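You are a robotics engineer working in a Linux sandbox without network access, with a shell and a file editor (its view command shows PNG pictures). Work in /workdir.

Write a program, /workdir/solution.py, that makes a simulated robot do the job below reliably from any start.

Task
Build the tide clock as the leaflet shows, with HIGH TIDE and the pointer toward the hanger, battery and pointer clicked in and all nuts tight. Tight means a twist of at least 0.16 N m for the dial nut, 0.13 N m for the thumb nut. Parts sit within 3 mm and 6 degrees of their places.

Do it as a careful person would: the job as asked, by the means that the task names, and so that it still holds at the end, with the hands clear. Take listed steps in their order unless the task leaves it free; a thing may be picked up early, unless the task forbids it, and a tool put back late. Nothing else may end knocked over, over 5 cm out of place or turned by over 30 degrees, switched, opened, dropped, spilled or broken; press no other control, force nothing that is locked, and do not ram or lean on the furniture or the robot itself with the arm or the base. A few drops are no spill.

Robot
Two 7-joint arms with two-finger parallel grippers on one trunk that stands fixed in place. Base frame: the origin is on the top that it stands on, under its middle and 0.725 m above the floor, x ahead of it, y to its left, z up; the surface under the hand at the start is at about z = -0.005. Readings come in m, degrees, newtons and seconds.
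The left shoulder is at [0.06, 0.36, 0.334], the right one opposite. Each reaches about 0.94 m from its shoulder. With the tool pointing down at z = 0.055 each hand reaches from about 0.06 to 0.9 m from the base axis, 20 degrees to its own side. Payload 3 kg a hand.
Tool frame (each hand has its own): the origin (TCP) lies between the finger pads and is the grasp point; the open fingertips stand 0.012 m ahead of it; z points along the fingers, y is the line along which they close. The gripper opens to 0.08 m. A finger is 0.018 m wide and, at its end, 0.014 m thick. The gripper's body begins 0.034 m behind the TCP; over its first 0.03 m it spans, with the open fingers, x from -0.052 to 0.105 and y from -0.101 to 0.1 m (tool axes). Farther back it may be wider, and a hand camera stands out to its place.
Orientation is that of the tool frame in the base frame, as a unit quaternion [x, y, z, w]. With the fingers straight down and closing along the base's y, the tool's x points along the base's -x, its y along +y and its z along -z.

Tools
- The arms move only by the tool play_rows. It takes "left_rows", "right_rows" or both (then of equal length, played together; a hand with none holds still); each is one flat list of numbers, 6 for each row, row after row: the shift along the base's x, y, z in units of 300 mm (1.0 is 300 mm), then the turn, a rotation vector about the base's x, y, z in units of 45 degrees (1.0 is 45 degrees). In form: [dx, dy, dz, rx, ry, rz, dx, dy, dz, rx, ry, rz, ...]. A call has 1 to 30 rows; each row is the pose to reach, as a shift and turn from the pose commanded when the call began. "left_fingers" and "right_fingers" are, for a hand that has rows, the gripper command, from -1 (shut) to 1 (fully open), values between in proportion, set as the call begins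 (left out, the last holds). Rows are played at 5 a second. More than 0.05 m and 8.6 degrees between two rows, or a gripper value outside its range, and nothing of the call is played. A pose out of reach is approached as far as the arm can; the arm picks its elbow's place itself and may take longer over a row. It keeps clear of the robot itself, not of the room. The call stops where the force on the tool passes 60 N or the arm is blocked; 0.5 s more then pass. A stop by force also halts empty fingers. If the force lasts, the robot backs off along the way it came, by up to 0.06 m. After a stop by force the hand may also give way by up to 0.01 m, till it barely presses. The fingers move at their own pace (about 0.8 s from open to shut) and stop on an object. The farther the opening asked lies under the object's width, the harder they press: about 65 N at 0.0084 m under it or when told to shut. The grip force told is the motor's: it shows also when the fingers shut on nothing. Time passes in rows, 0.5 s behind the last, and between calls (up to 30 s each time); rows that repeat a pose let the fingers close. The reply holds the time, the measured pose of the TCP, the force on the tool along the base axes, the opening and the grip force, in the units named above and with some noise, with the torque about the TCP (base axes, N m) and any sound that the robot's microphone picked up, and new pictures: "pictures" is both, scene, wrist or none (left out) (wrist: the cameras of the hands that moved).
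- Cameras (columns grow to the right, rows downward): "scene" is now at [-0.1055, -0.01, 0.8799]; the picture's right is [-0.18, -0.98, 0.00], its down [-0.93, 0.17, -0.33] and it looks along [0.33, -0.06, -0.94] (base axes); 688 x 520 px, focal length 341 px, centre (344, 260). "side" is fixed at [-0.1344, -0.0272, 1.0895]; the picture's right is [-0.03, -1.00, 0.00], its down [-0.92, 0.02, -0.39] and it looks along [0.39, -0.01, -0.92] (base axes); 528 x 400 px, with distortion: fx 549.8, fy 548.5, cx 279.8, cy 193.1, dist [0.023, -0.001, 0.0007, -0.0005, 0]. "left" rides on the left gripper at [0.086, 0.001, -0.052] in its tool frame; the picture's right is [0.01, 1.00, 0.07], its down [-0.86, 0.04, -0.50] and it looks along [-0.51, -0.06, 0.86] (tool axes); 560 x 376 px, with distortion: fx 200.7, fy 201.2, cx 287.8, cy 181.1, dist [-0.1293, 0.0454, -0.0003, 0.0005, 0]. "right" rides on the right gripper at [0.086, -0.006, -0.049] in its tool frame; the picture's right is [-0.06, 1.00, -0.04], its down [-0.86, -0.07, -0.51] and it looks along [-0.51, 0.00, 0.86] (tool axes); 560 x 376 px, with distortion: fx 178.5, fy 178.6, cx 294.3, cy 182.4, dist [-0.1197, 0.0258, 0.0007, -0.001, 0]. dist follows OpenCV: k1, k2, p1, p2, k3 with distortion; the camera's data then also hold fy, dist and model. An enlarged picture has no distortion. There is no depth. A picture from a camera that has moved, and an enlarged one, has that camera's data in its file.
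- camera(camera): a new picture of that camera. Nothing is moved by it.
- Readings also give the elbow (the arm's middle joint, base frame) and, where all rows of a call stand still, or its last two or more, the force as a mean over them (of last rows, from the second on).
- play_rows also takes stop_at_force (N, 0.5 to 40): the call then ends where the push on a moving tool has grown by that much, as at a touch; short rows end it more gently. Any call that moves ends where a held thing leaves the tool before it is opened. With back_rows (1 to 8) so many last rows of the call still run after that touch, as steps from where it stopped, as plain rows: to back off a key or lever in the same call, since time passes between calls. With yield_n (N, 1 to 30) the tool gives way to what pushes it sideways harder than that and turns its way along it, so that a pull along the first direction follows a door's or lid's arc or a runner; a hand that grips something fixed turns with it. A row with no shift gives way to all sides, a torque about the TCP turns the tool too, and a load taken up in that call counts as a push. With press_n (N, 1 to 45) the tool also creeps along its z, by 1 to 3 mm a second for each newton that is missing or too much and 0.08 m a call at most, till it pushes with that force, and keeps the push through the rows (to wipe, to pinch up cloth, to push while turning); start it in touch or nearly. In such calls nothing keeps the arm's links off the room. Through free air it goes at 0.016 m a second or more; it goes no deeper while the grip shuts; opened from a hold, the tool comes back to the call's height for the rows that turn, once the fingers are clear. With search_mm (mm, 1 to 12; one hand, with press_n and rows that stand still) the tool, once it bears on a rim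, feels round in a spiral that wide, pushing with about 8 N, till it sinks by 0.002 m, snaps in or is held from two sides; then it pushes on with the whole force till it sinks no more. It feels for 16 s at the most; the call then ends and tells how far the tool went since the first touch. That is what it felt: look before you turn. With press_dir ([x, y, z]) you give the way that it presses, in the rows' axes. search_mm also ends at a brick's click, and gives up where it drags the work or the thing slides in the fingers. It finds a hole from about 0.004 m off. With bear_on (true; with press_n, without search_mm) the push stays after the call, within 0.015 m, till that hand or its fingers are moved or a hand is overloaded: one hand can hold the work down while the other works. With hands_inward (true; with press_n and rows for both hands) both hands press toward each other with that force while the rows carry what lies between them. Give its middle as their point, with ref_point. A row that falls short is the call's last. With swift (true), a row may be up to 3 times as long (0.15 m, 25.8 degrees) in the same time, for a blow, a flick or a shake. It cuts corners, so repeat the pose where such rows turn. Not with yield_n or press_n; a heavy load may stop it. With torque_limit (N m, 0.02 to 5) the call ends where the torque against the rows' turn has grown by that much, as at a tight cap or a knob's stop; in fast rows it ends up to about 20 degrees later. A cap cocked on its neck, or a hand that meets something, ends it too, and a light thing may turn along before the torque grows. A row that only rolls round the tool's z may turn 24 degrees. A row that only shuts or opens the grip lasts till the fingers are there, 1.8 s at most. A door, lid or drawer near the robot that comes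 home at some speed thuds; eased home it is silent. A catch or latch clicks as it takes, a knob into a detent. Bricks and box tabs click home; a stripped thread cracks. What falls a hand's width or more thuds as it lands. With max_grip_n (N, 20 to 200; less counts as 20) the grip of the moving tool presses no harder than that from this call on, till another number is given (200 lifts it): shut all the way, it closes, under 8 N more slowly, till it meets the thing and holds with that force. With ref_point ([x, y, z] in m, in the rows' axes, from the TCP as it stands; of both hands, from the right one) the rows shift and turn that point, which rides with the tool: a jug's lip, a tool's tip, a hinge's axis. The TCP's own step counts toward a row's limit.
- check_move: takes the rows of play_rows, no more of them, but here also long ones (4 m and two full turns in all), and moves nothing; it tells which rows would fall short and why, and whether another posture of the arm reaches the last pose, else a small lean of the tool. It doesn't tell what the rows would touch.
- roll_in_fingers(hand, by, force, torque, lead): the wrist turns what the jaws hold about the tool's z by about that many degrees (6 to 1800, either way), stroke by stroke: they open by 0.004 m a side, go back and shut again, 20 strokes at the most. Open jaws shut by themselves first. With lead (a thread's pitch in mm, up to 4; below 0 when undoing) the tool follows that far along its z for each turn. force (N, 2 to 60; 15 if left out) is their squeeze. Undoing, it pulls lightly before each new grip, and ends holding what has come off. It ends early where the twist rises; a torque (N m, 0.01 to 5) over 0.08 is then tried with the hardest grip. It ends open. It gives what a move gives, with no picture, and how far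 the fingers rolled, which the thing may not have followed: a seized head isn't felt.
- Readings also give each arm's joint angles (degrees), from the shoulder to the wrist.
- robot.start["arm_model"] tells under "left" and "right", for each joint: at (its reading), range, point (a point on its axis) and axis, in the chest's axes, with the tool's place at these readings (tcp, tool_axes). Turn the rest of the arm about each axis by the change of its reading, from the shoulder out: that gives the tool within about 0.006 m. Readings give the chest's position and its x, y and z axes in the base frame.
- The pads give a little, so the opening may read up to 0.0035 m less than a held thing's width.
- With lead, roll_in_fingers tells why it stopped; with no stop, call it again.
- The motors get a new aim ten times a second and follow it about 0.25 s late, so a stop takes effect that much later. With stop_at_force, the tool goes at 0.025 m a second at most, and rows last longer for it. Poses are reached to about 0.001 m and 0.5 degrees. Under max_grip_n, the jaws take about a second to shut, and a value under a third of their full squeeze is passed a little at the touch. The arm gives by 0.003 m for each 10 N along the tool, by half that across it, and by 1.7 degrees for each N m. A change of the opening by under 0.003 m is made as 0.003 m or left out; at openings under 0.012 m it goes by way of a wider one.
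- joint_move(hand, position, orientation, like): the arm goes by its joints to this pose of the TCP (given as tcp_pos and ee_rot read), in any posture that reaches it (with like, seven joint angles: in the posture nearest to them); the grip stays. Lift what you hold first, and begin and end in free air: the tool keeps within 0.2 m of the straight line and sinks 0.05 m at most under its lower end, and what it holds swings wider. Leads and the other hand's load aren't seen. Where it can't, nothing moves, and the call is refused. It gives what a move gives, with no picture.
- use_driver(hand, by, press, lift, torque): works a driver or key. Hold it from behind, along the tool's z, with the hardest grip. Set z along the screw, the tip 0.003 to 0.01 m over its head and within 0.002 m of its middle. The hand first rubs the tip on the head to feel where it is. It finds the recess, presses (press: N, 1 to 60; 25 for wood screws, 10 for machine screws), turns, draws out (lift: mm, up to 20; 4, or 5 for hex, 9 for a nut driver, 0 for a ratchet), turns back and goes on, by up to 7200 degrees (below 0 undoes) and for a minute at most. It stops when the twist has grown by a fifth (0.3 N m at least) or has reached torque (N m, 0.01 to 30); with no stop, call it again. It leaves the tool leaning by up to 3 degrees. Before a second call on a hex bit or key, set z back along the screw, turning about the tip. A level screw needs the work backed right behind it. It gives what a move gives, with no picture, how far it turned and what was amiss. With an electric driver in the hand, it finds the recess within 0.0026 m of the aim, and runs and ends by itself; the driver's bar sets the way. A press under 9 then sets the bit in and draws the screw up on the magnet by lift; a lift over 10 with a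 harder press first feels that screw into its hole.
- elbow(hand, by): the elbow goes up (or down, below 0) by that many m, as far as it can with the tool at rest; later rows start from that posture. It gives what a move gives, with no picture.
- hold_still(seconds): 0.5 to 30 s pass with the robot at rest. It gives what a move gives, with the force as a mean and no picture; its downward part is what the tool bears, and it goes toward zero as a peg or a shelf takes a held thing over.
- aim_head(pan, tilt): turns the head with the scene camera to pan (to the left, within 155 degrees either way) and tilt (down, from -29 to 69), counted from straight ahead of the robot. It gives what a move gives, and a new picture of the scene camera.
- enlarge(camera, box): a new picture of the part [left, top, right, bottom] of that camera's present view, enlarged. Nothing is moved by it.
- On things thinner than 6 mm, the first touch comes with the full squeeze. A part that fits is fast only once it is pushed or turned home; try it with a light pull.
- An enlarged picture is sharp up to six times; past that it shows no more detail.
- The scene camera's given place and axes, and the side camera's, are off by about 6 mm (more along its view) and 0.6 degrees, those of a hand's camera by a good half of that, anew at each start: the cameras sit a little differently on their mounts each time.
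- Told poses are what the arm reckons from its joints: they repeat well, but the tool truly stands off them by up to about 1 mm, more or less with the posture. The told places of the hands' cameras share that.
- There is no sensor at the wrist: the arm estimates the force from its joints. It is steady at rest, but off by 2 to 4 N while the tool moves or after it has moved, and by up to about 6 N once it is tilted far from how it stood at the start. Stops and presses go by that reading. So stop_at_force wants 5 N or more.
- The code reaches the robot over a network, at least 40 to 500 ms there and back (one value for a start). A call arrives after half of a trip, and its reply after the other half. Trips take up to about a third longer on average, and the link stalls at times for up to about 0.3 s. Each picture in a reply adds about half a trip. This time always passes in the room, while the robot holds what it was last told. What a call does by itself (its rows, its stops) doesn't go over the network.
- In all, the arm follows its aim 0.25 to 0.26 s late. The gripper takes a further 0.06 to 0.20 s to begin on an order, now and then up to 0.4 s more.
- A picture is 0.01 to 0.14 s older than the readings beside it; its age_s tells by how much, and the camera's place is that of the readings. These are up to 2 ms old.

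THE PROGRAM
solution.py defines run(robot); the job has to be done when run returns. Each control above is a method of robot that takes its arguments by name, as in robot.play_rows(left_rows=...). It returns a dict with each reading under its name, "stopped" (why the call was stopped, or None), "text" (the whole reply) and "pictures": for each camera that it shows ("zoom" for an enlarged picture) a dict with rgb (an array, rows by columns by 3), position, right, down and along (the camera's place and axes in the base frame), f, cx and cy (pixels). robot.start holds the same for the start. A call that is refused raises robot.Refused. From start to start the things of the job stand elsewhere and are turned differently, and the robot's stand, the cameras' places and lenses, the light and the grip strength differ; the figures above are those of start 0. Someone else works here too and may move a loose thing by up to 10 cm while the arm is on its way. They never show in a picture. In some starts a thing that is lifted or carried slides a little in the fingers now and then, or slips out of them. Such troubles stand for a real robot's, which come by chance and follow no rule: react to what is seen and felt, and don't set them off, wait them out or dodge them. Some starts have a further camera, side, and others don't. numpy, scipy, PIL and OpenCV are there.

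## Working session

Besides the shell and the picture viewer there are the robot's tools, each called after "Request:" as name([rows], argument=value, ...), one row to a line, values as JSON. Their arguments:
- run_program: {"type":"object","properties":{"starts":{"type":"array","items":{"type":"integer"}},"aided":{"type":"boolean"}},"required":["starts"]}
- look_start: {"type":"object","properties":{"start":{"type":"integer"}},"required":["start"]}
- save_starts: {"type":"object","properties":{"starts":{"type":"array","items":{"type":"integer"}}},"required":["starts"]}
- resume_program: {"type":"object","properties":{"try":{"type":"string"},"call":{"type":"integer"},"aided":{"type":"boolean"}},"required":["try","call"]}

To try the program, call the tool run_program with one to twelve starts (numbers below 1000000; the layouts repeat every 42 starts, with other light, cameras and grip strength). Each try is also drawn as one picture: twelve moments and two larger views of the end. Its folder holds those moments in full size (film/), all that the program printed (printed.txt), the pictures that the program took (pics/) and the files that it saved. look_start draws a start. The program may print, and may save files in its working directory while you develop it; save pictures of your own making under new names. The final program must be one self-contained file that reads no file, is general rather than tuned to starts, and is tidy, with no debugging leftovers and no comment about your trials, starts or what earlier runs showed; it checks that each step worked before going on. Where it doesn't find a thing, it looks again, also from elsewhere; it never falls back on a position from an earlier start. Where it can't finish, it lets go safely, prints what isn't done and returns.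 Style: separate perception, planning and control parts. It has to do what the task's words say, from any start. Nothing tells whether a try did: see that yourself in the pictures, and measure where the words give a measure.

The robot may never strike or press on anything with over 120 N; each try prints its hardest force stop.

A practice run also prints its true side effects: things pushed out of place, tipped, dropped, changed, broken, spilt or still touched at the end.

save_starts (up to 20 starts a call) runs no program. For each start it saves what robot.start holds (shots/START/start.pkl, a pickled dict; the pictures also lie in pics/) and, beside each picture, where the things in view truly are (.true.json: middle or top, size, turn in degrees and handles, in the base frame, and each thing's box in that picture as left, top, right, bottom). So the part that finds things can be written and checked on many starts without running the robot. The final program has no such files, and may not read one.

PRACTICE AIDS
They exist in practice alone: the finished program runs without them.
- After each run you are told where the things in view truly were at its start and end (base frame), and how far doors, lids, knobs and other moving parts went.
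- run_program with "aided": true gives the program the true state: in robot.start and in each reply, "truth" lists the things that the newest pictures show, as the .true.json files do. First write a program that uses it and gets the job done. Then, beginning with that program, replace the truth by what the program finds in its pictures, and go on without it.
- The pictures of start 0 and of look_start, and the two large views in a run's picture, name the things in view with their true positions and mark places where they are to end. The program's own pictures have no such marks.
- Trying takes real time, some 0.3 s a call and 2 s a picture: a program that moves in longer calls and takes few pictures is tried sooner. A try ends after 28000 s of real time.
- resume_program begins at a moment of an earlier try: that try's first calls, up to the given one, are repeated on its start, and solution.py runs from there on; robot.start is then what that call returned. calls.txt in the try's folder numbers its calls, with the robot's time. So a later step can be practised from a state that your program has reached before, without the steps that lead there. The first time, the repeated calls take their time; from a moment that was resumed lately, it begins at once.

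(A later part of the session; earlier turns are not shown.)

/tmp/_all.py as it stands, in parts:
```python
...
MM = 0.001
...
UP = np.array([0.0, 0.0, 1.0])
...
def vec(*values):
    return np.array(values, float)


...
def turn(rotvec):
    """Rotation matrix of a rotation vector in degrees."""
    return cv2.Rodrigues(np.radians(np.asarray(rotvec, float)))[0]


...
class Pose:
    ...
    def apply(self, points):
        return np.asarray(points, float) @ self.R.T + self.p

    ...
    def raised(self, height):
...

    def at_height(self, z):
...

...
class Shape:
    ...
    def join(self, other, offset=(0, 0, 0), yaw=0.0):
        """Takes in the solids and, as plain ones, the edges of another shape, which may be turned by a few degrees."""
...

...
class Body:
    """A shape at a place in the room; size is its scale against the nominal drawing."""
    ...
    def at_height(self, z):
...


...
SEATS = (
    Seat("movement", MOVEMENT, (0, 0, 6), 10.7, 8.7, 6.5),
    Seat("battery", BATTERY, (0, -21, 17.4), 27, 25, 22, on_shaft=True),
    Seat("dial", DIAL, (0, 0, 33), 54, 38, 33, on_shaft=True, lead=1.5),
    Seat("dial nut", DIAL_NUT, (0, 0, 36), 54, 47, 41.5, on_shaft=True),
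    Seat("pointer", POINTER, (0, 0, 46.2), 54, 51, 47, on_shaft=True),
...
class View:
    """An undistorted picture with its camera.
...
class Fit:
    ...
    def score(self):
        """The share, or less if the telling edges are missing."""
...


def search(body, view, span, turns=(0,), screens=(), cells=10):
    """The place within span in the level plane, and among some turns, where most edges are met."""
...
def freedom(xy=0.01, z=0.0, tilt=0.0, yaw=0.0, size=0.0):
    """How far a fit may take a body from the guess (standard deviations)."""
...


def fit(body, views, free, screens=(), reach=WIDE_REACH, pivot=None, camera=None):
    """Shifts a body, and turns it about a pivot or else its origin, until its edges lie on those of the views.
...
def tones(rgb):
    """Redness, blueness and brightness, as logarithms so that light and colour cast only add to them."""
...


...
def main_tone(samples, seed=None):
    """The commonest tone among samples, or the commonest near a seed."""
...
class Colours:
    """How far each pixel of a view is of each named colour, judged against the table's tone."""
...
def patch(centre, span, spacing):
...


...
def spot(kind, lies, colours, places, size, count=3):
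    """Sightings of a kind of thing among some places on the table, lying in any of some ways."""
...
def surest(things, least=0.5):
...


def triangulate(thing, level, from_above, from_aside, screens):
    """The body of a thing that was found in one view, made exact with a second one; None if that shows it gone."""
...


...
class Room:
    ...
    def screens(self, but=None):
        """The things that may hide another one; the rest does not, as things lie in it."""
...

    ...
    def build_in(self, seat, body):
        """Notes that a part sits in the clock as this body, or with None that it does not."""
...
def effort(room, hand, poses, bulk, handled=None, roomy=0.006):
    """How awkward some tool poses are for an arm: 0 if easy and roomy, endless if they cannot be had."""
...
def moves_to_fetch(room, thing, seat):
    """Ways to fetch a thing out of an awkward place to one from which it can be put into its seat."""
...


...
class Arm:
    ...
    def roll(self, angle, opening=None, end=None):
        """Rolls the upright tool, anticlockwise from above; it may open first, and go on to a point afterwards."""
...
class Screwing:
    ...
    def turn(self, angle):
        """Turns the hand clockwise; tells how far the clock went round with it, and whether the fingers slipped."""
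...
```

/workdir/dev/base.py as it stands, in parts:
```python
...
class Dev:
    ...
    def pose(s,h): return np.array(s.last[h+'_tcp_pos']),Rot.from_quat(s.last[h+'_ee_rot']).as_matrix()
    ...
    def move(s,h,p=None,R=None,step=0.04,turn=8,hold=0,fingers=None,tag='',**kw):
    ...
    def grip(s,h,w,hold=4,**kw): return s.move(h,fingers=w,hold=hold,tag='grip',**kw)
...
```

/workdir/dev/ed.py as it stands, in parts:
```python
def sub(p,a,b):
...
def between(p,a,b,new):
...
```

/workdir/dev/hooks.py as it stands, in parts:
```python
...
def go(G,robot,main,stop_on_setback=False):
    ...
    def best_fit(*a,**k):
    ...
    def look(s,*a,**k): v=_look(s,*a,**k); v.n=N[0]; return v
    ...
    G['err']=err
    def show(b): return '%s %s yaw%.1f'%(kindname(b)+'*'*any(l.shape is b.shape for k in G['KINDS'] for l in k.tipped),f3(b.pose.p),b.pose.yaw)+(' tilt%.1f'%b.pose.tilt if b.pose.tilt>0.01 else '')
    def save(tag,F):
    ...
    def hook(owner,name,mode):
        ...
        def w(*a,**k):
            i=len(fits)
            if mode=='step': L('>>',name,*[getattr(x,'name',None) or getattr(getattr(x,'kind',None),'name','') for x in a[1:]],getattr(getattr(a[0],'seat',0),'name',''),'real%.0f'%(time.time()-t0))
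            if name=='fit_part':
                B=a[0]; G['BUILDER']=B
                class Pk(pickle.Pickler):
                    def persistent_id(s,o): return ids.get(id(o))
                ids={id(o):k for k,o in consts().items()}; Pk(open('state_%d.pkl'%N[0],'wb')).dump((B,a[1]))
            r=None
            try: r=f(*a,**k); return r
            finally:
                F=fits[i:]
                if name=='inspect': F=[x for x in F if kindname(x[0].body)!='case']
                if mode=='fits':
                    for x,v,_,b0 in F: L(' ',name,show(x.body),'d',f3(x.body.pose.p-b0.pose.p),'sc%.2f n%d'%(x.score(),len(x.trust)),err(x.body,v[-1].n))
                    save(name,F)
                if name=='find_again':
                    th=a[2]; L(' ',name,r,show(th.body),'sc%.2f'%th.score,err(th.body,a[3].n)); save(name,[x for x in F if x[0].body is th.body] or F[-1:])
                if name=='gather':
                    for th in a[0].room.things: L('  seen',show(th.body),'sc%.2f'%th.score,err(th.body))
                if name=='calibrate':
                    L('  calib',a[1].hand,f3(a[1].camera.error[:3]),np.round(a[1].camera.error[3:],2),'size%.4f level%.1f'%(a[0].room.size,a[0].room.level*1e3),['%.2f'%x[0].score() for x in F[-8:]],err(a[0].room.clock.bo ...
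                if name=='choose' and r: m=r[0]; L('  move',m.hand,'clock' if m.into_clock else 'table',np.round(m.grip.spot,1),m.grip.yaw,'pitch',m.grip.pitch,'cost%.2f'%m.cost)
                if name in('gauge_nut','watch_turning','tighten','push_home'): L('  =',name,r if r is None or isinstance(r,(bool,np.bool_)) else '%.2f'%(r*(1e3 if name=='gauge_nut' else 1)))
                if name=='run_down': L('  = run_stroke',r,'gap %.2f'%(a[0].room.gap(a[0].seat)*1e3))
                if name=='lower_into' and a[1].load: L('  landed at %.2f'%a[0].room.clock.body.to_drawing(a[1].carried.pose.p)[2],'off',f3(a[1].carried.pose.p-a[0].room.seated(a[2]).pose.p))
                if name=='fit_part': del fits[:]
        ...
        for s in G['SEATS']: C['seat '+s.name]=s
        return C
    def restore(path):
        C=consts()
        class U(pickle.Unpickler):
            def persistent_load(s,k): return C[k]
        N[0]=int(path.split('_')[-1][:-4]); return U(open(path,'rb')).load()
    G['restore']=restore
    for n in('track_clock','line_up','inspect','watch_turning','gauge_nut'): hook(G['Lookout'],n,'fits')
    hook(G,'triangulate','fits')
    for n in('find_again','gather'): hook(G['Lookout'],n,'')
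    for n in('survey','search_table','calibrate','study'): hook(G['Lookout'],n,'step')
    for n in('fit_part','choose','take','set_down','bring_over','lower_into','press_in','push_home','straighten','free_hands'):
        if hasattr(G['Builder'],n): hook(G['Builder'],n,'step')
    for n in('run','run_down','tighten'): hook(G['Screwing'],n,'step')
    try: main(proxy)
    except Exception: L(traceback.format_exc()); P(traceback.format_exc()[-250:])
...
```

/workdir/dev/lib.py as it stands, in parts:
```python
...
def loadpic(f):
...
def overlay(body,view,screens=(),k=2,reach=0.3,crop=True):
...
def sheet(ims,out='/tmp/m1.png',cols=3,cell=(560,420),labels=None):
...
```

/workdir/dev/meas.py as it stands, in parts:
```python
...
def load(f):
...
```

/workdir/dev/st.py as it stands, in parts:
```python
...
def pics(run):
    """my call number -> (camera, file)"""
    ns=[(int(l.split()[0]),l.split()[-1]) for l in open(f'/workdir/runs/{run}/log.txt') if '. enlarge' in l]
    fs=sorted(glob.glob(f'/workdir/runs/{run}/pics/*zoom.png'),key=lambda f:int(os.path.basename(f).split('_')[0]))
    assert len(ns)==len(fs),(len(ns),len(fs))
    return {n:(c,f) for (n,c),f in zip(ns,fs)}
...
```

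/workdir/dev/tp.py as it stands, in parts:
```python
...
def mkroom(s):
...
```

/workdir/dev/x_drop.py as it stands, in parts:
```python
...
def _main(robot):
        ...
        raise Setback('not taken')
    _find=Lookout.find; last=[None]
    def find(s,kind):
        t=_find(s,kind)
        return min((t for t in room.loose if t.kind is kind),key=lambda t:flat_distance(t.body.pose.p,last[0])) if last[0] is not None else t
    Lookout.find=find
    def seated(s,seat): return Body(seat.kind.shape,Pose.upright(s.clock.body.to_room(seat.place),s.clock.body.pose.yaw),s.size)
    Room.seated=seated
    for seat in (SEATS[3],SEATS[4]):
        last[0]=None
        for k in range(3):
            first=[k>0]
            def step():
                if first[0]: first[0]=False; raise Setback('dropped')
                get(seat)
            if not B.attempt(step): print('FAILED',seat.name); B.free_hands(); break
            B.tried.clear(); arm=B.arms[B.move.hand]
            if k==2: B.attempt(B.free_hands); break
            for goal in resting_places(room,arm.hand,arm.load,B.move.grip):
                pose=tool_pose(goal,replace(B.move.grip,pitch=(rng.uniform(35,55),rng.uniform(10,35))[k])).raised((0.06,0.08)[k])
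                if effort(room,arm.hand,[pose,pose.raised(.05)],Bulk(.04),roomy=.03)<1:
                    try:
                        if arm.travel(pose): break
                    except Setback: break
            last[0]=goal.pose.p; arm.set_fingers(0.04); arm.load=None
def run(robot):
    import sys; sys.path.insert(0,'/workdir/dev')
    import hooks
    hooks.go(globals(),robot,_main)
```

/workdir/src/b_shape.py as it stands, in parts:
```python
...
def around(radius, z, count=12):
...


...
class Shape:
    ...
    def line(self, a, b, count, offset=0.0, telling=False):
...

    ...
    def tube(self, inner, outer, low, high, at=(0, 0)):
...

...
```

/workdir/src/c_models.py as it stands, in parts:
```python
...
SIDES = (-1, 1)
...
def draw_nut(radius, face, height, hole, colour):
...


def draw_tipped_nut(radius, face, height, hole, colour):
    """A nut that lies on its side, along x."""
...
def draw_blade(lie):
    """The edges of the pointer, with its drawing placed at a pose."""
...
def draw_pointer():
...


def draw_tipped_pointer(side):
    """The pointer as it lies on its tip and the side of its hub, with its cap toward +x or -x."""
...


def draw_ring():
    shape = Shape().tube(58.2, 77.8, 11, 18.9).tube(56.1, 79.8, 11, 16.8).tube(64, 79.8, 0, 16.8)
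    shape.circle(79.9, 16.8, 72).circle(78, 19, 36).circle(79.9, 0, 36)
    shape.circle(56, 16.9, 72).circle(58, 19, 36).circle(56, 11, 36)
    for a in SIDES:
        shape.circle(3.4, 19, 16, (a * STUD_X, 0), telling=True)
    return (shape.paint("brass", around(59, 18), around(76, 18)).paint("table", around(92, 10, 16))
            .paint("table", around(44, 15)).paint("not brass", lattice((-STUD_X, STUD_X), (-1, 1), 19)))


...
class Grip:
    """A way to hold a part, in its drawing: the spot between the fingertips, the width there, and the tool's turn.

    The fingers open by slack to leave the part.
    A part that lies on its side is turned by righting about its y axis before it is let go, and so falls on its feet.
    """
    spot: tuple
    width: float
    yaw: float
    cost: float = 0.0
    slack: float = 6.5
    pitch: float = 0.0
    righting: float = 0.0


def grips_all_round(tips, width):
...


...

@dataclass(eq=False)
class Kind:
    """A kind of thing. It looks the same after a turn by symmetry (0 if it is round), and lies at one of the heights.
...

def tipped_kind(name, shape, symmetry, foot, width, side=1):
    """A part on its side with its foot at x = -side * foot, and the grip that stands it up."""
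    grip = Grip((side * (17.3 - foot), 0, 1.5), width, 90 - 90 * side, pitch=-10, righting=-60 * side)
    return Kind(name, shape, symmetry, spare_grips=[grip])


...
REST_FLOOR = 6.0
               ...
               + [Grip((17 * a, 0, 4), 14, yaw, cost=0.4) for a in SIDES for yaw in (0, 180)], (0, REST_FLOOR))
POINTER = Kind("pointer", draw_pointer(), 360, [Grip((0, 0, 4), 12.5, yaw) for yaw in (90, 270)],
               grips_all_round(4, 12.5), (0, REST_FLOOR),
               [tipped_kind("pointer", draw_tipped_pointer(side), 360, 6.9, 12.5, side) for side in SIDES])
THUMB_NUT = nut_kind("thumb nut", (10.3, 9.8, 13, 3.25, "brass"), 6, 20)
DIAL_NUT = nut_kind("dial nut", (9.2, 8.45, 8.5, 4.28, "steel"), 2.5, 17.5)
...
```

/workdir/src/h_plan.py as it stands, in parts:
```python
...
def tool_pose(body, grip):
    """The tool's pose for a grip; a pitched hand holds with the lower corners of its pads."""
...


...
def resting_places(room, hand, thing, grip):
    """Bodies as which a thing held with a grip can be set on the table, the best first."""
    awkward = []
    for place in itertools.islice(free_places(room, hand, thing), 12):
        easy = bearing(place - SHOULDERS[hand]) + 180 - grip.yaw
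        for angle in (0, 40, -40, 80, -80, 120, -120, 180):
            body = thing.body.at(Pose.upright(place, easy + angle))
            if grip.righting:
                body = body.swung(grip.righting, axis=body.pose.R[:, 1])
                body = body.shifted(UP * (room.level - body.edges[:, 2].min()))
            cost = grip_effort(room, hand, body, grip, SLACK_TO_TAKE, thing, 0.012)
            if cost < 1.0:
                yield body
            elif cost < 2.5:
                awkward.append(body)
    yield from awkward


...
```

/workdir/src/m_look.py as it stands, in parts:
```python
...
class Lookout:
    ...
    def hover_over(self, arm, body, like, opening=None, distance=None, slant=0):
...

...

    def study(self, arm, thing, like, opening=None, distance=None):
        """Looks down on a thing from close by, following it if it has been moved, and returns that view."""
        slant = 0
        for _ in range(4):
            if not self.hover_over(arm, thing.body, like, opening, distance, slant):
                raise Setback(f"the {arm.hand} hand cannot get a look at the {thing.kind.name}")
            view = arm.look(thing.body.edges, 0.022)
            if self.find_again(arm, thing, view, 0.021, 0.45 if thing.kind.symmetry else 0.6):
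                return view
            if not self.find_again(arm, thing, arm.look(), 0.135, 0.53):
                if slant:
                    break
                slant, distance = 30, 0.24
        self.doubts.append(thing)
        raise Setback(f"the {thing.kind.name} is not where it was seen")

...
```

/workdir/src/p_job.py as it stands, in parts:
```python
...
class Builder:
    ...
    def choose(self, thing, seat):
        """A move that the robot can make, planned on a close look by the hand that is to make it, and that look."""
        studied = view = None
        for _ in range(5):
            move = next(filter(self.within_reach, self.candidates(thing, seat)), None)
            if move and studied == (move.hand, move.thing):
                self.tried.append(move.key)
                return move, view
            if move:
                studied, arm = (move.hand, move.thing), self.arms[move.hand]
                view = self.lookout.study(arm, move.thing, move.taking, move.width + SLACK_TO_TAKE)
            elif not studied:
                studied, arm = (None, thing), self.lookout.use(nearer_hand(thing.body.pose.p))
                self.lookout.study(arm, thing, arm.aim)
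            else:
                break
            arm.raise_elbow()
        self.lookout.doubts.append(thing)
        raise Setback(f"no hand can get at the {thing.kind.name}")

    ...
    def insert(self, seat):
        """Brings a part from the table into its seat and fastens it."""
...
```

```bash
cd /workdir; grep "seen case" runs/03[68]_*/log.txt runs/04[01]_*/log.txt | grep "y-106\|y-175\|y9[12]" | cut -c1-150; cat > /tmp/e.py <<'EOF'
import sys; sys.path.insert(0,'/workdir/dev')
from ed import *
sub('c_models.py','def draw_ring():','''def draw_upturned_pointer(roll):
    """The pointer as it lies on its tip and its cap, rolled about its length by an angle."""
    R = turn((-6.5 + 6.5 * math.cos(math.radians(roll)), 0, 0)) @ turn((0, roll, 0))
    lie = Pose(6.2 * UP - 6.9 * R[:, 2], R)
    shape = draw_blade(lie).tube(0, 3.5, 0, 7)
    for radius in (2, 6.5):
        corners = lie.apply(around(radius, 0, 16))
        for a, b in zip(corners, np.roll(corners, 1, axis=0)):
            shape.line(a, b, 1, telling=radius == 2)
    return shape


def draw_ring():''')
sub('c_models.py',"""    A part that lies on its side is turned by righting about its y axis before it is let go, and so falls on its feet.""",
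"""    With a part that has tipped over, the hand pitches on by righting before it lets go, so that the part comes onto its feet.""")
between('c_models.py','def tipped_kind(','@dataclass(eq=False)\nclass Thing','''def grips_across(yaw, tips, width, **options):
    return [Grip((0, 0, tips), width, yaw + half_turn, **options) for half_turn in (0, 180)]


def grip_to_right(side, foot, width):
    """The grip that stands up a part which lies on its side, with its foot at x = -side * foot."""
    return Grip((side * (17.3 - foot), 0, 1.5), width, 90 - 90 * side, pitch=-10, righting=60)


def nut_kind(name, drawing, tips, width):
    radius, _, height, *_ = drawing
    grips = [grip_to_right(side, height / 2 + 2, width) for side in SIDES] + grips_across(90, 4, height, cost=2.0)
    for pitch, righting in ((0, 50), (20, -45), (42, -60)):
        grips += grips_across(0, radius - 4.5, width, cost=0.5, pitch=pitch, righting=righting)
    tipped = Kind(name, draw_tipped_nut(*drawing), 180, spare_grips=grips)
    return Kind(name, draw_nut(*drawing), 0, grips_all_round(tips, width), tipped=[tipped])


def tipped_pointers():
    plain, over_the_tip = grips_across(90, 3, 12.5, cost=3.0), Grip((0, 0, 3.5), 12.5, 90, pitch=48, righting=-90)
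    return [*(Kind("pointer", draw_tipped_pointer(side), 360, [], [grip_to_right(side, 6.9, 12.5), *plain]) for side in SIDES),
            *(Kind("pointer", draw_upturned_pointer(roll), 360, [], [over_the_tip, *plain]) for roll in (135, 180, 225))]


''')
between('c_models.py','POINTER = Kind(','THUMB_NUT = ','''POINTER = Kind("pointer", draw_pointer(), 360, grips_across(90, 4, 12.5), grips_all_round(4, 12.5), (0, REST_FLOOR),
               tipped_pointers())
''')
sub('h_plan.py','axis=body.pose.R[:, 1])','axis=tool_pose(body, grip).R[:, 1])')
sub('p_job.py','''        self.lookout.doubts.append(thing)
''','''        if thing.score < 0.75:
            self.lookout.doubts.append(thing)
''')
EOF
python /tmp/e.py; sed -n '/def line/,/def rod/p' src/b_shape.py; cat > dev/t24.py <<'EOF'
from st import *
import re
def cam(run,n):
    c,f=pics(run)[n]; e=np.zeros(6)
    for l in open(f'/workdir/runs/{run}/log.txt'):
        if 'calib ' in l and int(l.split()[0])<n:
            size,level=map(float,re.search(r'size([\d.]+) level([-\d.]+)',l).groups())
            if 'calib '+c in l: a,b=re.findall(r'\[([^\]]*)\]',l)[:2]; e=np.r_[vec(*map(float,a.split()))*MM,vec(*map(float,b.split()))]
    return View(loadpic(f),e),size,level*MM
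ims=[];lab=[]
for run,n,m,p in (('041_start48',344,350,(201,8)),('041_start48',370,376,(200,8)),('041_start49',274,292,(141,-80)),('041_start49',335,353,(137,-78))):
    v,size,level=cam(run,n); v2=cam(run,m)[0]
    C=Colours(v,main_tone(tones(v.smooth[::8,::8]).reshape(-1,3)),[])
    S=[surest(spot(POINTER,[lie],C,patch(vec(*p,0)*MM+UP*level,.021,.003),size,2),0) for lie in (POINTER,*POINTER.tipped)]
    t=surest(S,0); b=triangulate(t,level,v,v2,[])
    print(run,n,['%.2f'%s.score for s in S],b and b.pose.p*1e3, ['%.2f'%fit(s.body,[v,v2],freedom(z=MM,yaw=3)).score() for s in S])
    ims+=[overlay(t.body,v),overlay(b or t.body,v2)]
sheet(ims,cols=4,cell=(400,340))
EOF
cd dev; python t24.py
```

```text
runs/036_start0/log.txt: 17   13   seen case [-107.9 272.1 -5.0] yaw95.1 sc0.62 ERR[-328.3 300.5 0.0] y-175.9
runs/036_start10/log.txt:216  268   seen case [172.9 -351.9 -3.0] yaw41.5 sc0.61 ERR[-136.7 -222.4 1.0] y-106.5
runs/036_start32/log.txt: 17   11   seen case [560.3 149.2 -5.0] yaw100.9 sc0.62 ERR[168.0 365.3 1.0] y91.9
runs/036_start32/log.txt: 88  112   seen case [557.6 148.8 -5.8] yaw101.1 sc0.62 ERR[165.2 364.8 0.2] y92.1
runs/036_start32/log.txt:205  263   seen case [557.5 148.8 -5.9] yaw100.9 sc0.62 ERR[165.2 364.8 0.1] y91.9
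runs/036_start32/log.txt:224  286   seen case [557.6 148.8 -5.9] yaw101.0 sc0.62 ERR[165.2 364.8 0.1] y92.0
runs/036_start32/log.txt:243  309   seen case [557.6 148.8 -5.9] yaw101.0 sc0.62 ERR[165.3 364.7 0.1] y92.0
    def line(self, a, b, count, offset=0.0, telling=False):
        a, b = vec(*a), vec(*b)
        return self._add(a + np.outer((np.arange(count) + 0.5) / count, b - a), unit(b - a), offset, telling)

    def rod(self, a, b, radius, count, telling=False):
041_start48 344 ['0.72', '0.66', '0.52', '0.55', '0.66', '0.67'] None ['0.35', '0.33', '0.28', '0.28', '0.35', '0.49']
041_start48 370 ['0.67', '0.66', '0.61', '0.58', '0.68', '0.65'] [200.6407   7.2057  -8.4318] ['0.42', '0.37', '0.36', '0.30', '0.37', '0.50']
041_start49 274 ['0.83', '0.48', '0.55', '0.49', '0.83', '0.49'] [141.9023 -80.3716  -6.5867] ['0.52', '0.26', '0.26', '0.32', '0.63', '0.32']
041_start49 335 ['0.83', '0.51', '0.55', '0.49', '0.83', '0.48'] [137.6951 -78.5437  -7.2275] ['0.51', '0.29', '0.25', '0.32', '0.62', '0.33']
```

View /tmp/m1.png

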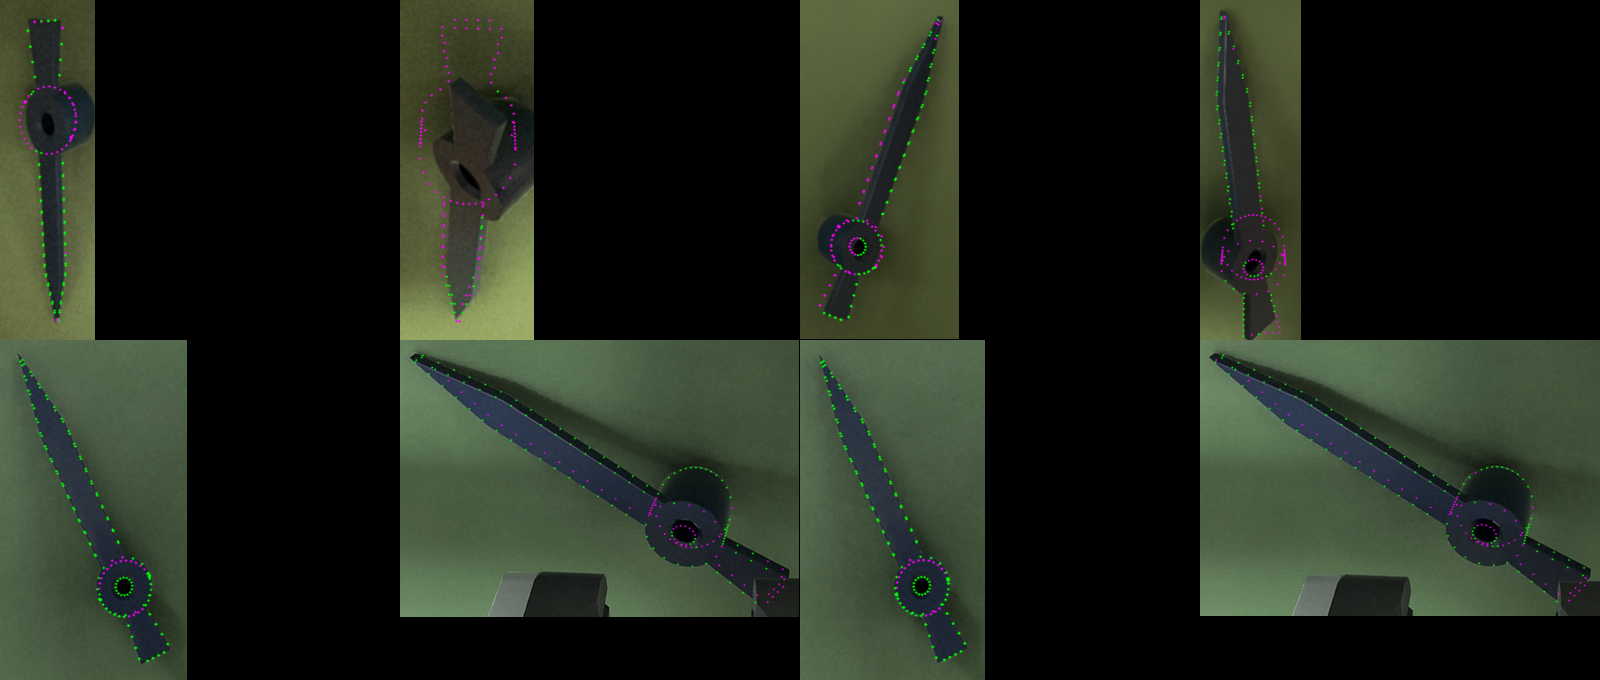

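```bash
cd /workdir; cat > /tmp/e.py <<'EOF'
import sys; sys.path.insert(0,'/workdir/dev')
from ed import *
sub('m_look.py','''    def study(self, arm''','''    def tell_lie(self, arm, thing, from_above):
        """Settles, with a second look from aside, on which of its faces a thing lies."""
        room, kind = self.room, thing.kind
        colours = self.colours(arm.camera, from_above, room.screens(thing))
        places = patch(thing.body.pose.at_height(room.level).p, 0.012, 0.003)
        lies = [replace(lie, heights=(height,)) for lie in (kind, *kind.tipped) for height in lie.heights]
        bodies = [seen.body for lie in lies for seen in spot(kind, [lie], colours, places, room.size, 1)]
        if bodies and self.hover_over(arm, thing.body, arm.aim, slant=50):
            views = [from_above, arm.look(thing.body.edges, 0.012)]
            thing.body = best_fit(bodies, views, freedom(z=0.5 * MM, yaw=3), colours.screens).body

    def study(self, arm''')
sub('m_look.py','''0.45 if thing.kind.symmetry else 0.6):
''','''0.45 if thing.kind.symmetry else 0.6):
                if thing.kind.tipped and thing.kind in self.handled:
                    self.tell_lie(arm, thing, view)
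''')
f='/workdir/dev/x_drop.py'
sub(f,"for seat in (SEATS[3],SEATS[4]):","for seat in (SEATS[4],SEATS[3]):")
sub(f,"""                if effort(room""","""                if seat.kind is POINTER:
                    tip=arm.load.body.pose.R[0,1]; pose=tool_pose(goal,replace(B.move.grip,pitch=(-70 if tip>0 else 80)-5*k*tip)).raised(0.10+.02*k)
                if effort(room""")
sub('/workdir/dev/hooks.py',"'inspect','watch_turning','gauge_nut'): hook","'inspect','watch_turning','gauge_nut','tell_lie'): hook")
sub('/workdir/dev/hooks.py',"                if mode=='fits':","                if name=='tell_lie': F=F[-1:]\n                if mode=='fits':")
sub('/workdir/dev/hooks.py',"'*'*any(l.shape is b.shape for k in G['KINDS'] for l in k.tipped)","''.join('*%d'%i for k in G['KINDS'] for i,l in enumerate(k.tipped) if l.shape is b.shape)")
EOF
python /tmp/e.py; cat > dev/t25.py <<'EOF'
from tp import *
for s in (2,5,6,7,11,12):
    room=mkroom(s); out=[]
    for seat in SEATS[:5]:
        th=[t for t in room.loose if t.kind is seat.kind][0]
        for lie in th.kind.tipped:
            th.body=Body(lie.shape,th.body.pose.at_height(room.level),th.body.size); t0=time.time()
            m=next(moves_to_fetch(room,th,seat),None); out.append('%s p%d r%d %.1f'%(m.hand[0],m.grip.pitch,m.grip.righting,m.cost) if m else 'NONE')
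        room.loose.remove(th); room.build_in(seat,room.seated(seat))
    print(s,' | '.join(out))
EOF
cd dev; python t25.py
```

```text
2 l p-10 r60 0.8 | l p-10 r60 1.7 | l p0 r0 3.0 | l p0 r0 3.0 | l p0 r0 3.0 | l p0 r0 3.0
5 l p-21 r0 2.5 | r p0 r0 3.0 | r p-10 r60 0.4 | l p48 r-90 1.3 | l p48 r-90 1.3 | l p48 r-90 1.3
6 l p-10 r60 0.2 | l p-10 r60 0.2 | l p-10 r60 0.2 | l p48 r-90 1.2 | l p48 r-90 1.2 | l p48 r-90 1.2
7 l p-10 r60 0.2 | l p0 r0 3.0 | l p0 r0 3.0 | l p0 r0 3.0 | l p0 r0 3.0 | l p0 r0 3.0
11 r p0 r50 0.5 | l p-10 r60 0.2 | r p-10 r60 0.2 | r p0 r0 3.0 | r p0 r0 3.0 | r p0 r0 3.0
12 l p0 r0 2.0 | l p-10 r60 1.0 | r p48 r0 4.2 | r p48 r0 4.2 | r p48 r0 4.2 | r p48 r0 4.2
```

```bash
cd /workdir && ls && wc -l src/*.py && ls dev && ls runs 2>/dev/null | tail -20
```

```text
build.py
dev
lf
lg
mont.py
pics
runs
shots
solution.py
src
start0
tools_list.py
   109 src/a_head.py
   184 src/b_shape.py
   333 src/c_models.py
   205 src/d_fit.py
   242 src/e_spot.py
   256 src/g_room.py
   220 src/h_plan.py
   254 src/k_arm.py
   284 src/m_look.py
   104 src/n_screw.py
   279 src/p_job.py
  2470 total
__pycache__
base.py
e.py
ed.py
hooks.py
lib.py
meas.py
scales.npy
sh.py
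st.py
t1.py
t10.py
t11.py
t12.py
t13.py
t14.py
t15.py
t16.py
t17.py
t2.py
t20.py
t21.py
t22.py
t23.py
t24.py
t25.py
t3.py
t4.py
t5.py
t6.py
t7.py
t8.py
t9.py
td.py
tg.py
tp.py
tq.py
tr.py
tt.py
tw.py
tx.py
x_drop.py
x_elbow.py
x_exp1.py
x_fetch.py
x_log.py
x_once.py
x_probe.py
x_probe2.py
x_probe3.py
x_probe4.py
x_survey.py
038_start21
038_start22
038_start29
038_start32
038_start39
038_start42
038_start68
039_start10
040_start44
040_start47
040_start48
040_start49
040_start53
040_start54
041_start44
041_start47
041_start48
041_start49
041_start53
041_start54
```

```bash
cd /workdir && cat src/p_job.py
```

```text
# ======================================================================================
# Control: the job
# ======================================================================================

CLICK_FORCES = (10, 17, 24, 31, 38, 44, 50, 54)
PROBES = [(np.zeros(3), angle) for angle in (0, 0.6, -0.6)] + [(shift, 0) for shift in around(0.8, 0, 5) * MM]
PROBES += [(2 * shift, 2.5 * angle) for shift, angle in PROBES[1:]]
TRIES_PER_STEP = 8


class Builder:
    """Puts the parts into the clock, one at a time."""

    def __init__(self, robot):
        self.robot = robot
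        self.room = Room(find_table(View(robot.start["pictures"]["scene"], np.zeros(6)), NOMINAL_LEVEL))
        self.arms = {hand: Arm(robot, hand, self.room) for hand in HANDS}
        self.lookout = Lookout(robot, self.room, self.arms)
        self.move = None
        self.tried = []
        self.fast = False

    def candidates(self, thing, seat):
        """Moves for a thing, the best first; a change of hands counts against a move, and so do failed tries."""
        def cost(move):
            arm = self.arms[move.hand]
            return move.cost + 0.6 * arm.parked + 0.4 * (not arm.calibrated) + self.tried.count(move.key)

        def untired(moves):
            return itertools.islice((move for move in moves if self.tried.count(move.key) < 3), 30)

        direct = sorted(moves_into_clock(self.room, thing, seat), key=cost)
        yield from (move for move in direct if cost(move) < 4)
        yield from untired(moves_to_fetch(self.room, thing, seat))
        yield from (move for move in direct if cost(move) >= 4)
        yield from untired(moves_to_make_room(self.room, thing, seat))

    def within_reach(self, move):
        """Whether the robot can get its hand to the thing, lift it and carry it to its goal."""
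        arm, room = self.lookout.use(move.hand), self.room.supposing(move.thing, None)
        there = arm.way(move.taking, Bulk(move.width + SLACK_TO_TAKE), column(room, move.taking, move.laden))
        onward = room.routes(arm.hand, move.taking, tool_pose(move.goal, move.grip), move.laden)
        return bool(there) and any(arm.reaches(there + rows) for rows in itertools.islice(onward, 6))

    def choose(self, thing, seat):
        """A move that the robot can make, planned on a close look by the hand that is to make it, and that look."""
        studied = view = None
        for _ in range(5):
            move = next(filter(self.within_reach, self.candidates(thing, seat)), None)
            if move and studied == (move.hand, move.thing):
                self.tried.append(move.key)
                return move, view
            if move:
                studied, arm = (move.hand, move.thing), self.arms[move.hand]
                view = self.lookout.study(arm, move.thing, move.taking, move.width + SLACK_TO_TAKE)
            elif not studied:
                studied, arm = (None, thing), self.lookout.use(nearer_hand(thing.body.pose.p))
                self.lookout.study(arm, thing, arm.aim)
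            else:
                break
            arm.raise_elbow()
        if thing.score < 0.75:
            self.lookout.doubts.append(thing)
        raise Setback(f"no hand can get at the {thing.kind.name}")

    def hover(self, arm, thing):
        """Brings the open fingers over a thing."""
        move = self.move
        height = max(thing.body.top + 0.004 - thing.body.to_room(move.grip.spot)[2], 0.016)
        pose = tool_pose(thing.body, move.grip)
        if not arm.travel(pose.raised(height), move.width + SLACK_TO_TAKE, column(self.room, pose, move.laden)):
            raise Setback(f"there is no way to the {thing.kind.name}")

    def grasp(self, arm, thing):
        pose = tool_pose(thing.body, self.move.grip)
        self.lookout.handled.add(thing.kind)
        arm.go(pose.at_height(arm.aim.p[2]))
        if arm.feel_down(pose.p[2], 2.5 * MM):
            raise Setback(f"the fingers met something above the {thing.kind.name}")
        arm.set_fingers(0.0)
        if not self.move.fills(arm.opening):
            raise Setback(f"the fingers did not close on the {thing.kind.name}")

    def take(self, arm, thing, from_above):
        self.hover(arm, thing)
        from_aside = arm.look(thing.body.edges, 0.012)
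        body = triangulate(thing, self.room.level, from_above, from_aside, [TRUNK, *self.room.screens(thing)])
        if not body:
            raise Setback(f"the {thing.kind.name} is no longer under the hand")
        thing.body = body
        self.grasp(arm, thing)
        held = thing.body.at(arm.pose.inverse() @ thing.body.pose)
        arm.load = Thing(thing.kind, held.shifted(held.to_room(self.move.grip.spot) * (0, -1, 0)))
        self.room.loose.remove(thing)
        arm.rise()

    def let_go(self, arm):
        arm.ease_off()
        arm.set_fingers(self.move.width + self.move.grip.slack * MM)
        arm.load = None
        arm.rise(0.02)

    def set_down(self, arm, first=()):
        """Puts the load on the table, at the first free place where nothing turns out to lie under it."""
        room, taken = self.room, []
        for goal in itertools.chain(first, resting_places(room, arm.hand, arm.load, self.move.grip), [self.move.thing.body]):
            pose = tool_pose(goal, self.move.grip)
            if any(flat_distance(goal.pose.p, place) < 0.03 for place in taken) or not arm.travel(pose.raised(0.022)):
                continue
            arm.feel_down(pose.p[2] - 0.006)
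            if arm.pose.p[2] < pose.p[2] + 0.004 or len(taken) == 2:
                room.loose.append(Thing(arm.load.kind, settled(room, arm.load.kind, goal)))
                return self.let_go(arm)
            taken.append(goal.pose.p)
            arm.rise()
        raise Setback(f"there is no free place for the {arm.load.kind.name}")

    def seat_pose(self, arm, seat, height, skew=0.0):
        """The tool's pose that holds the load upright over its seat, its foot at a height in the case's drawing."""
        wanted, held = self.room.seated(seat).pose, arm.load.body.pose
        planned, symmetry = self.move.goal.pose.yaw, seat.kind.symmetry
        yaw = planned + wrap(wanted.yaw - planned, symmetry) + skew if symmetry else planned
        foot = wanted.at_height(self.room.height(height)).p
        R = turn((0, 0, yaw)) @ held.R.T if symmetry else pointing_down(yaw + self.move.grip.yaw)
        return Pose(foot - R @ held.p, R)

    def line_up(self, arm, seat):
        if not self.move.fills(arm.opening) or not self.lookout.line_up(arm, seat):
            raise Setback(f"the {seat.name} has slipped in the fingers")

    def bring_over(self, arm, seat):
        for _ in range(3):
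            if not arm.travel(self.seat_pose(arm, seat, CASE.shape.height).raised(0.018)):
                raise Setback(f"there is no way to the clock with the {seat.name}")
            if self.lookout.track_clock(arm):
                return self.line_up(arm, seat)
            self.lookout.study(arm, self.room.clock, arm.aim)
        raise Setback("the clock is not under the hand")

    def lower_into(self, arm, seat):
        """Lowers the load until it rests inside its seat; if it stops higher, lines it up anew and tries a little aside."""
        wide = seat.kind in (DIAL, RING)
        for shift, skew in PROBES:
            arm.go(self.seat_pose(arm, seat, seat.entry + 5))
            self.line_up(arm, seat)
            arm.go(self.seat_pose(arm, seat, seat.entry + 3, skew).shifted(shift))
            if not arm.feel_down(self.seat_pose(arm, seat, seat.place[2] - 4).p[2], 1 * MM):
                break
            if wide:
                self.line_up(arm, seat)
            if arm.carried.pose.p[2] < self.room.height(seat.inside) and (arm.carried.pose.tilt < 3.5 or not wide):
                return
            if not self.lookout.track_clock(arm):
                break
        raise Setback(f"the {seat.name} does not go into its place")

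    def push_home(self, arm, z):
        """Presses harder and harder until something clicks or the tool is down at a height."""
        unloaded = arm.force - UP * TOUCH_FORCE
        for force in CLICK_FORCES:
            if not arm.heard_click and arm.pose.p[2] > z:
                arm.push(-force * UP, unloaded)

    def press_in(self, arm, seat):
        """Clicks in a part that lies on its catch, with the tips of the shut fingers."""
        room, part = self.room, self.room.seated(seat)
        top = part.to_room(vec(0, -4 * (seat.kind is BATTERY), seat.kind.shape.height)) - UP * room.gap(seat)
        for pose in poses_to_press(room, arm.hand, top, part.pose.yaw + vec(90, 270)):
            if arm.travel(pose.raised(0.026), 0.0):
                arm.go(pose.raised(0.01))
                arm.feel_down(pose.p[2] - 2 * MM)
                self.push_home(arm, pose.p[2] - 1.5 * MM)
                home = arm.heard_click or arm.pose.p[2] < pose.p[2] + 1.5 * MM
                arm.rise(0.02)
                return home
        return False

    def fasten(self, arm, seat):
        """Clicks a part in or screws it down, if it needs that, lets go of it, and notes whether it is fast."""
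        if seat.kind in NUTS:
            arm.load = None
            self.fast = Screwing(self.lookout, arm, seat, self.move).run()
            self.let_go(arm)
        else:
            if arm.load and seat.kind is POINTER:
                self.push_home(arm, arm.pose.p[2] - 3 * MM)
            if arm.load:
                self.let_go(arm)
            self.fast = seat.kind not in (BATTERY, POINTER) or arm.heard_click or self.press_in(arm, seat)
        if self.fast:
            self.room.set_gap(seat, 0.0)

    def straighten(self, arm, seat):
        """Turns a part on the shaft until it points the right way."""
        part = Thing(seat.kind, self.room.seated(seat))
        self.hover(arm, part)
        self.grasp(arm, part)
        arm.go(tool_pose(part.body.swung(-self.room.skew(seat)), self.move.grip))
        self.let_go(arm)

    def insert(self, seat):
        """Brings a part from the table into its seat and fastens it."""
        room = self.room
        for _ in range(4):
            self.move, view = self.choose(self.lookout.find(seat.kind), seat)
            arm = self.arms[self.move.hand]
            self.take(arm, self.move.thing, view)
            if self.move.into_clock:
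                break
            self.set_down(arm, [self.move.goal])
        else:
            raise Setback(f"the {seat.name} cannot be taken so that it fits")
        self.bring_over(arm, seat)
        arm.heard_click = self.fast = False
        self.lower_into(arm, seat)
        room.build_in(seat, room.seated(seat).at_height(arm.carried.pose.p[2]))
        self.fasten(arm, seat)

    def fit_part(self, seat):
        """Puts a part in, and mends what a look at it shows, until it sits true and fast."""
        if seat not in self.room.fitted:
            self.insert(seat)
        arm = self.lookout.use(self.move.hand)
        for most_skew in (3.0, 3.0, 5.5, 5.5):
            self.lookout.inspect(arm, seat)
            if seat.kind in (DIAL, POINTER) and abs(self.room.skew(seat)) > most_skew:
                self.straighten(arm, seat)
            elif not self.fast:
                self.fasten(arm, seat)
            else:
                self.lookout.handled.discard(seat.kind)
                return self.tried.clear()
        raise Setback(f"the {seat.name} does not sit as it should")

    def free_hands(self):
        """Leaves both hands empty, open and above the table."""
        for arm in self.arms.values():
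            if arm.parked:
                continue
            if arm.load and self.move.fills(arm.opening):
                arm.rise()
                self.set_down(arm)
            elif self.move:
                self.let_go(arm)

    def attempt(self, step):
        """Does a step, starting over with a new survey after a setback; tells whether it got done."""
        for again in range(TRIES_PER_STEP):
            try:
                if again:
                    self.free_hands()
                    self.lookout.survey()
                step()
                return True
            except (Setback, self.robot.Refused) as setback:
                print(f"Setback: {setback}")
        return False

    def begin(self):
        for arm in self.arms.values():
            arm.play(straight(arm.aim, arm.aim.at_height(max(arm.aim.p[2], 0.36))))
        self.lookout.survey()

    def finish(self):
        self.free_hands()
        for arm in self.arms.values():
            arm.park()


def run(robot):
    builder = Builder(robot)
    undone = list(SEATS)
    if builder.attempt(builder.begin):
        while undone and builder.attempt(lambda: builder.fit_part(undone[0])):
            undone.pop(0)
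    builder.attempt(builder.finish)
    print("Not done: " + ", ".join(seat.name for seat in undone) if undone else "The tide clock is built.")
```

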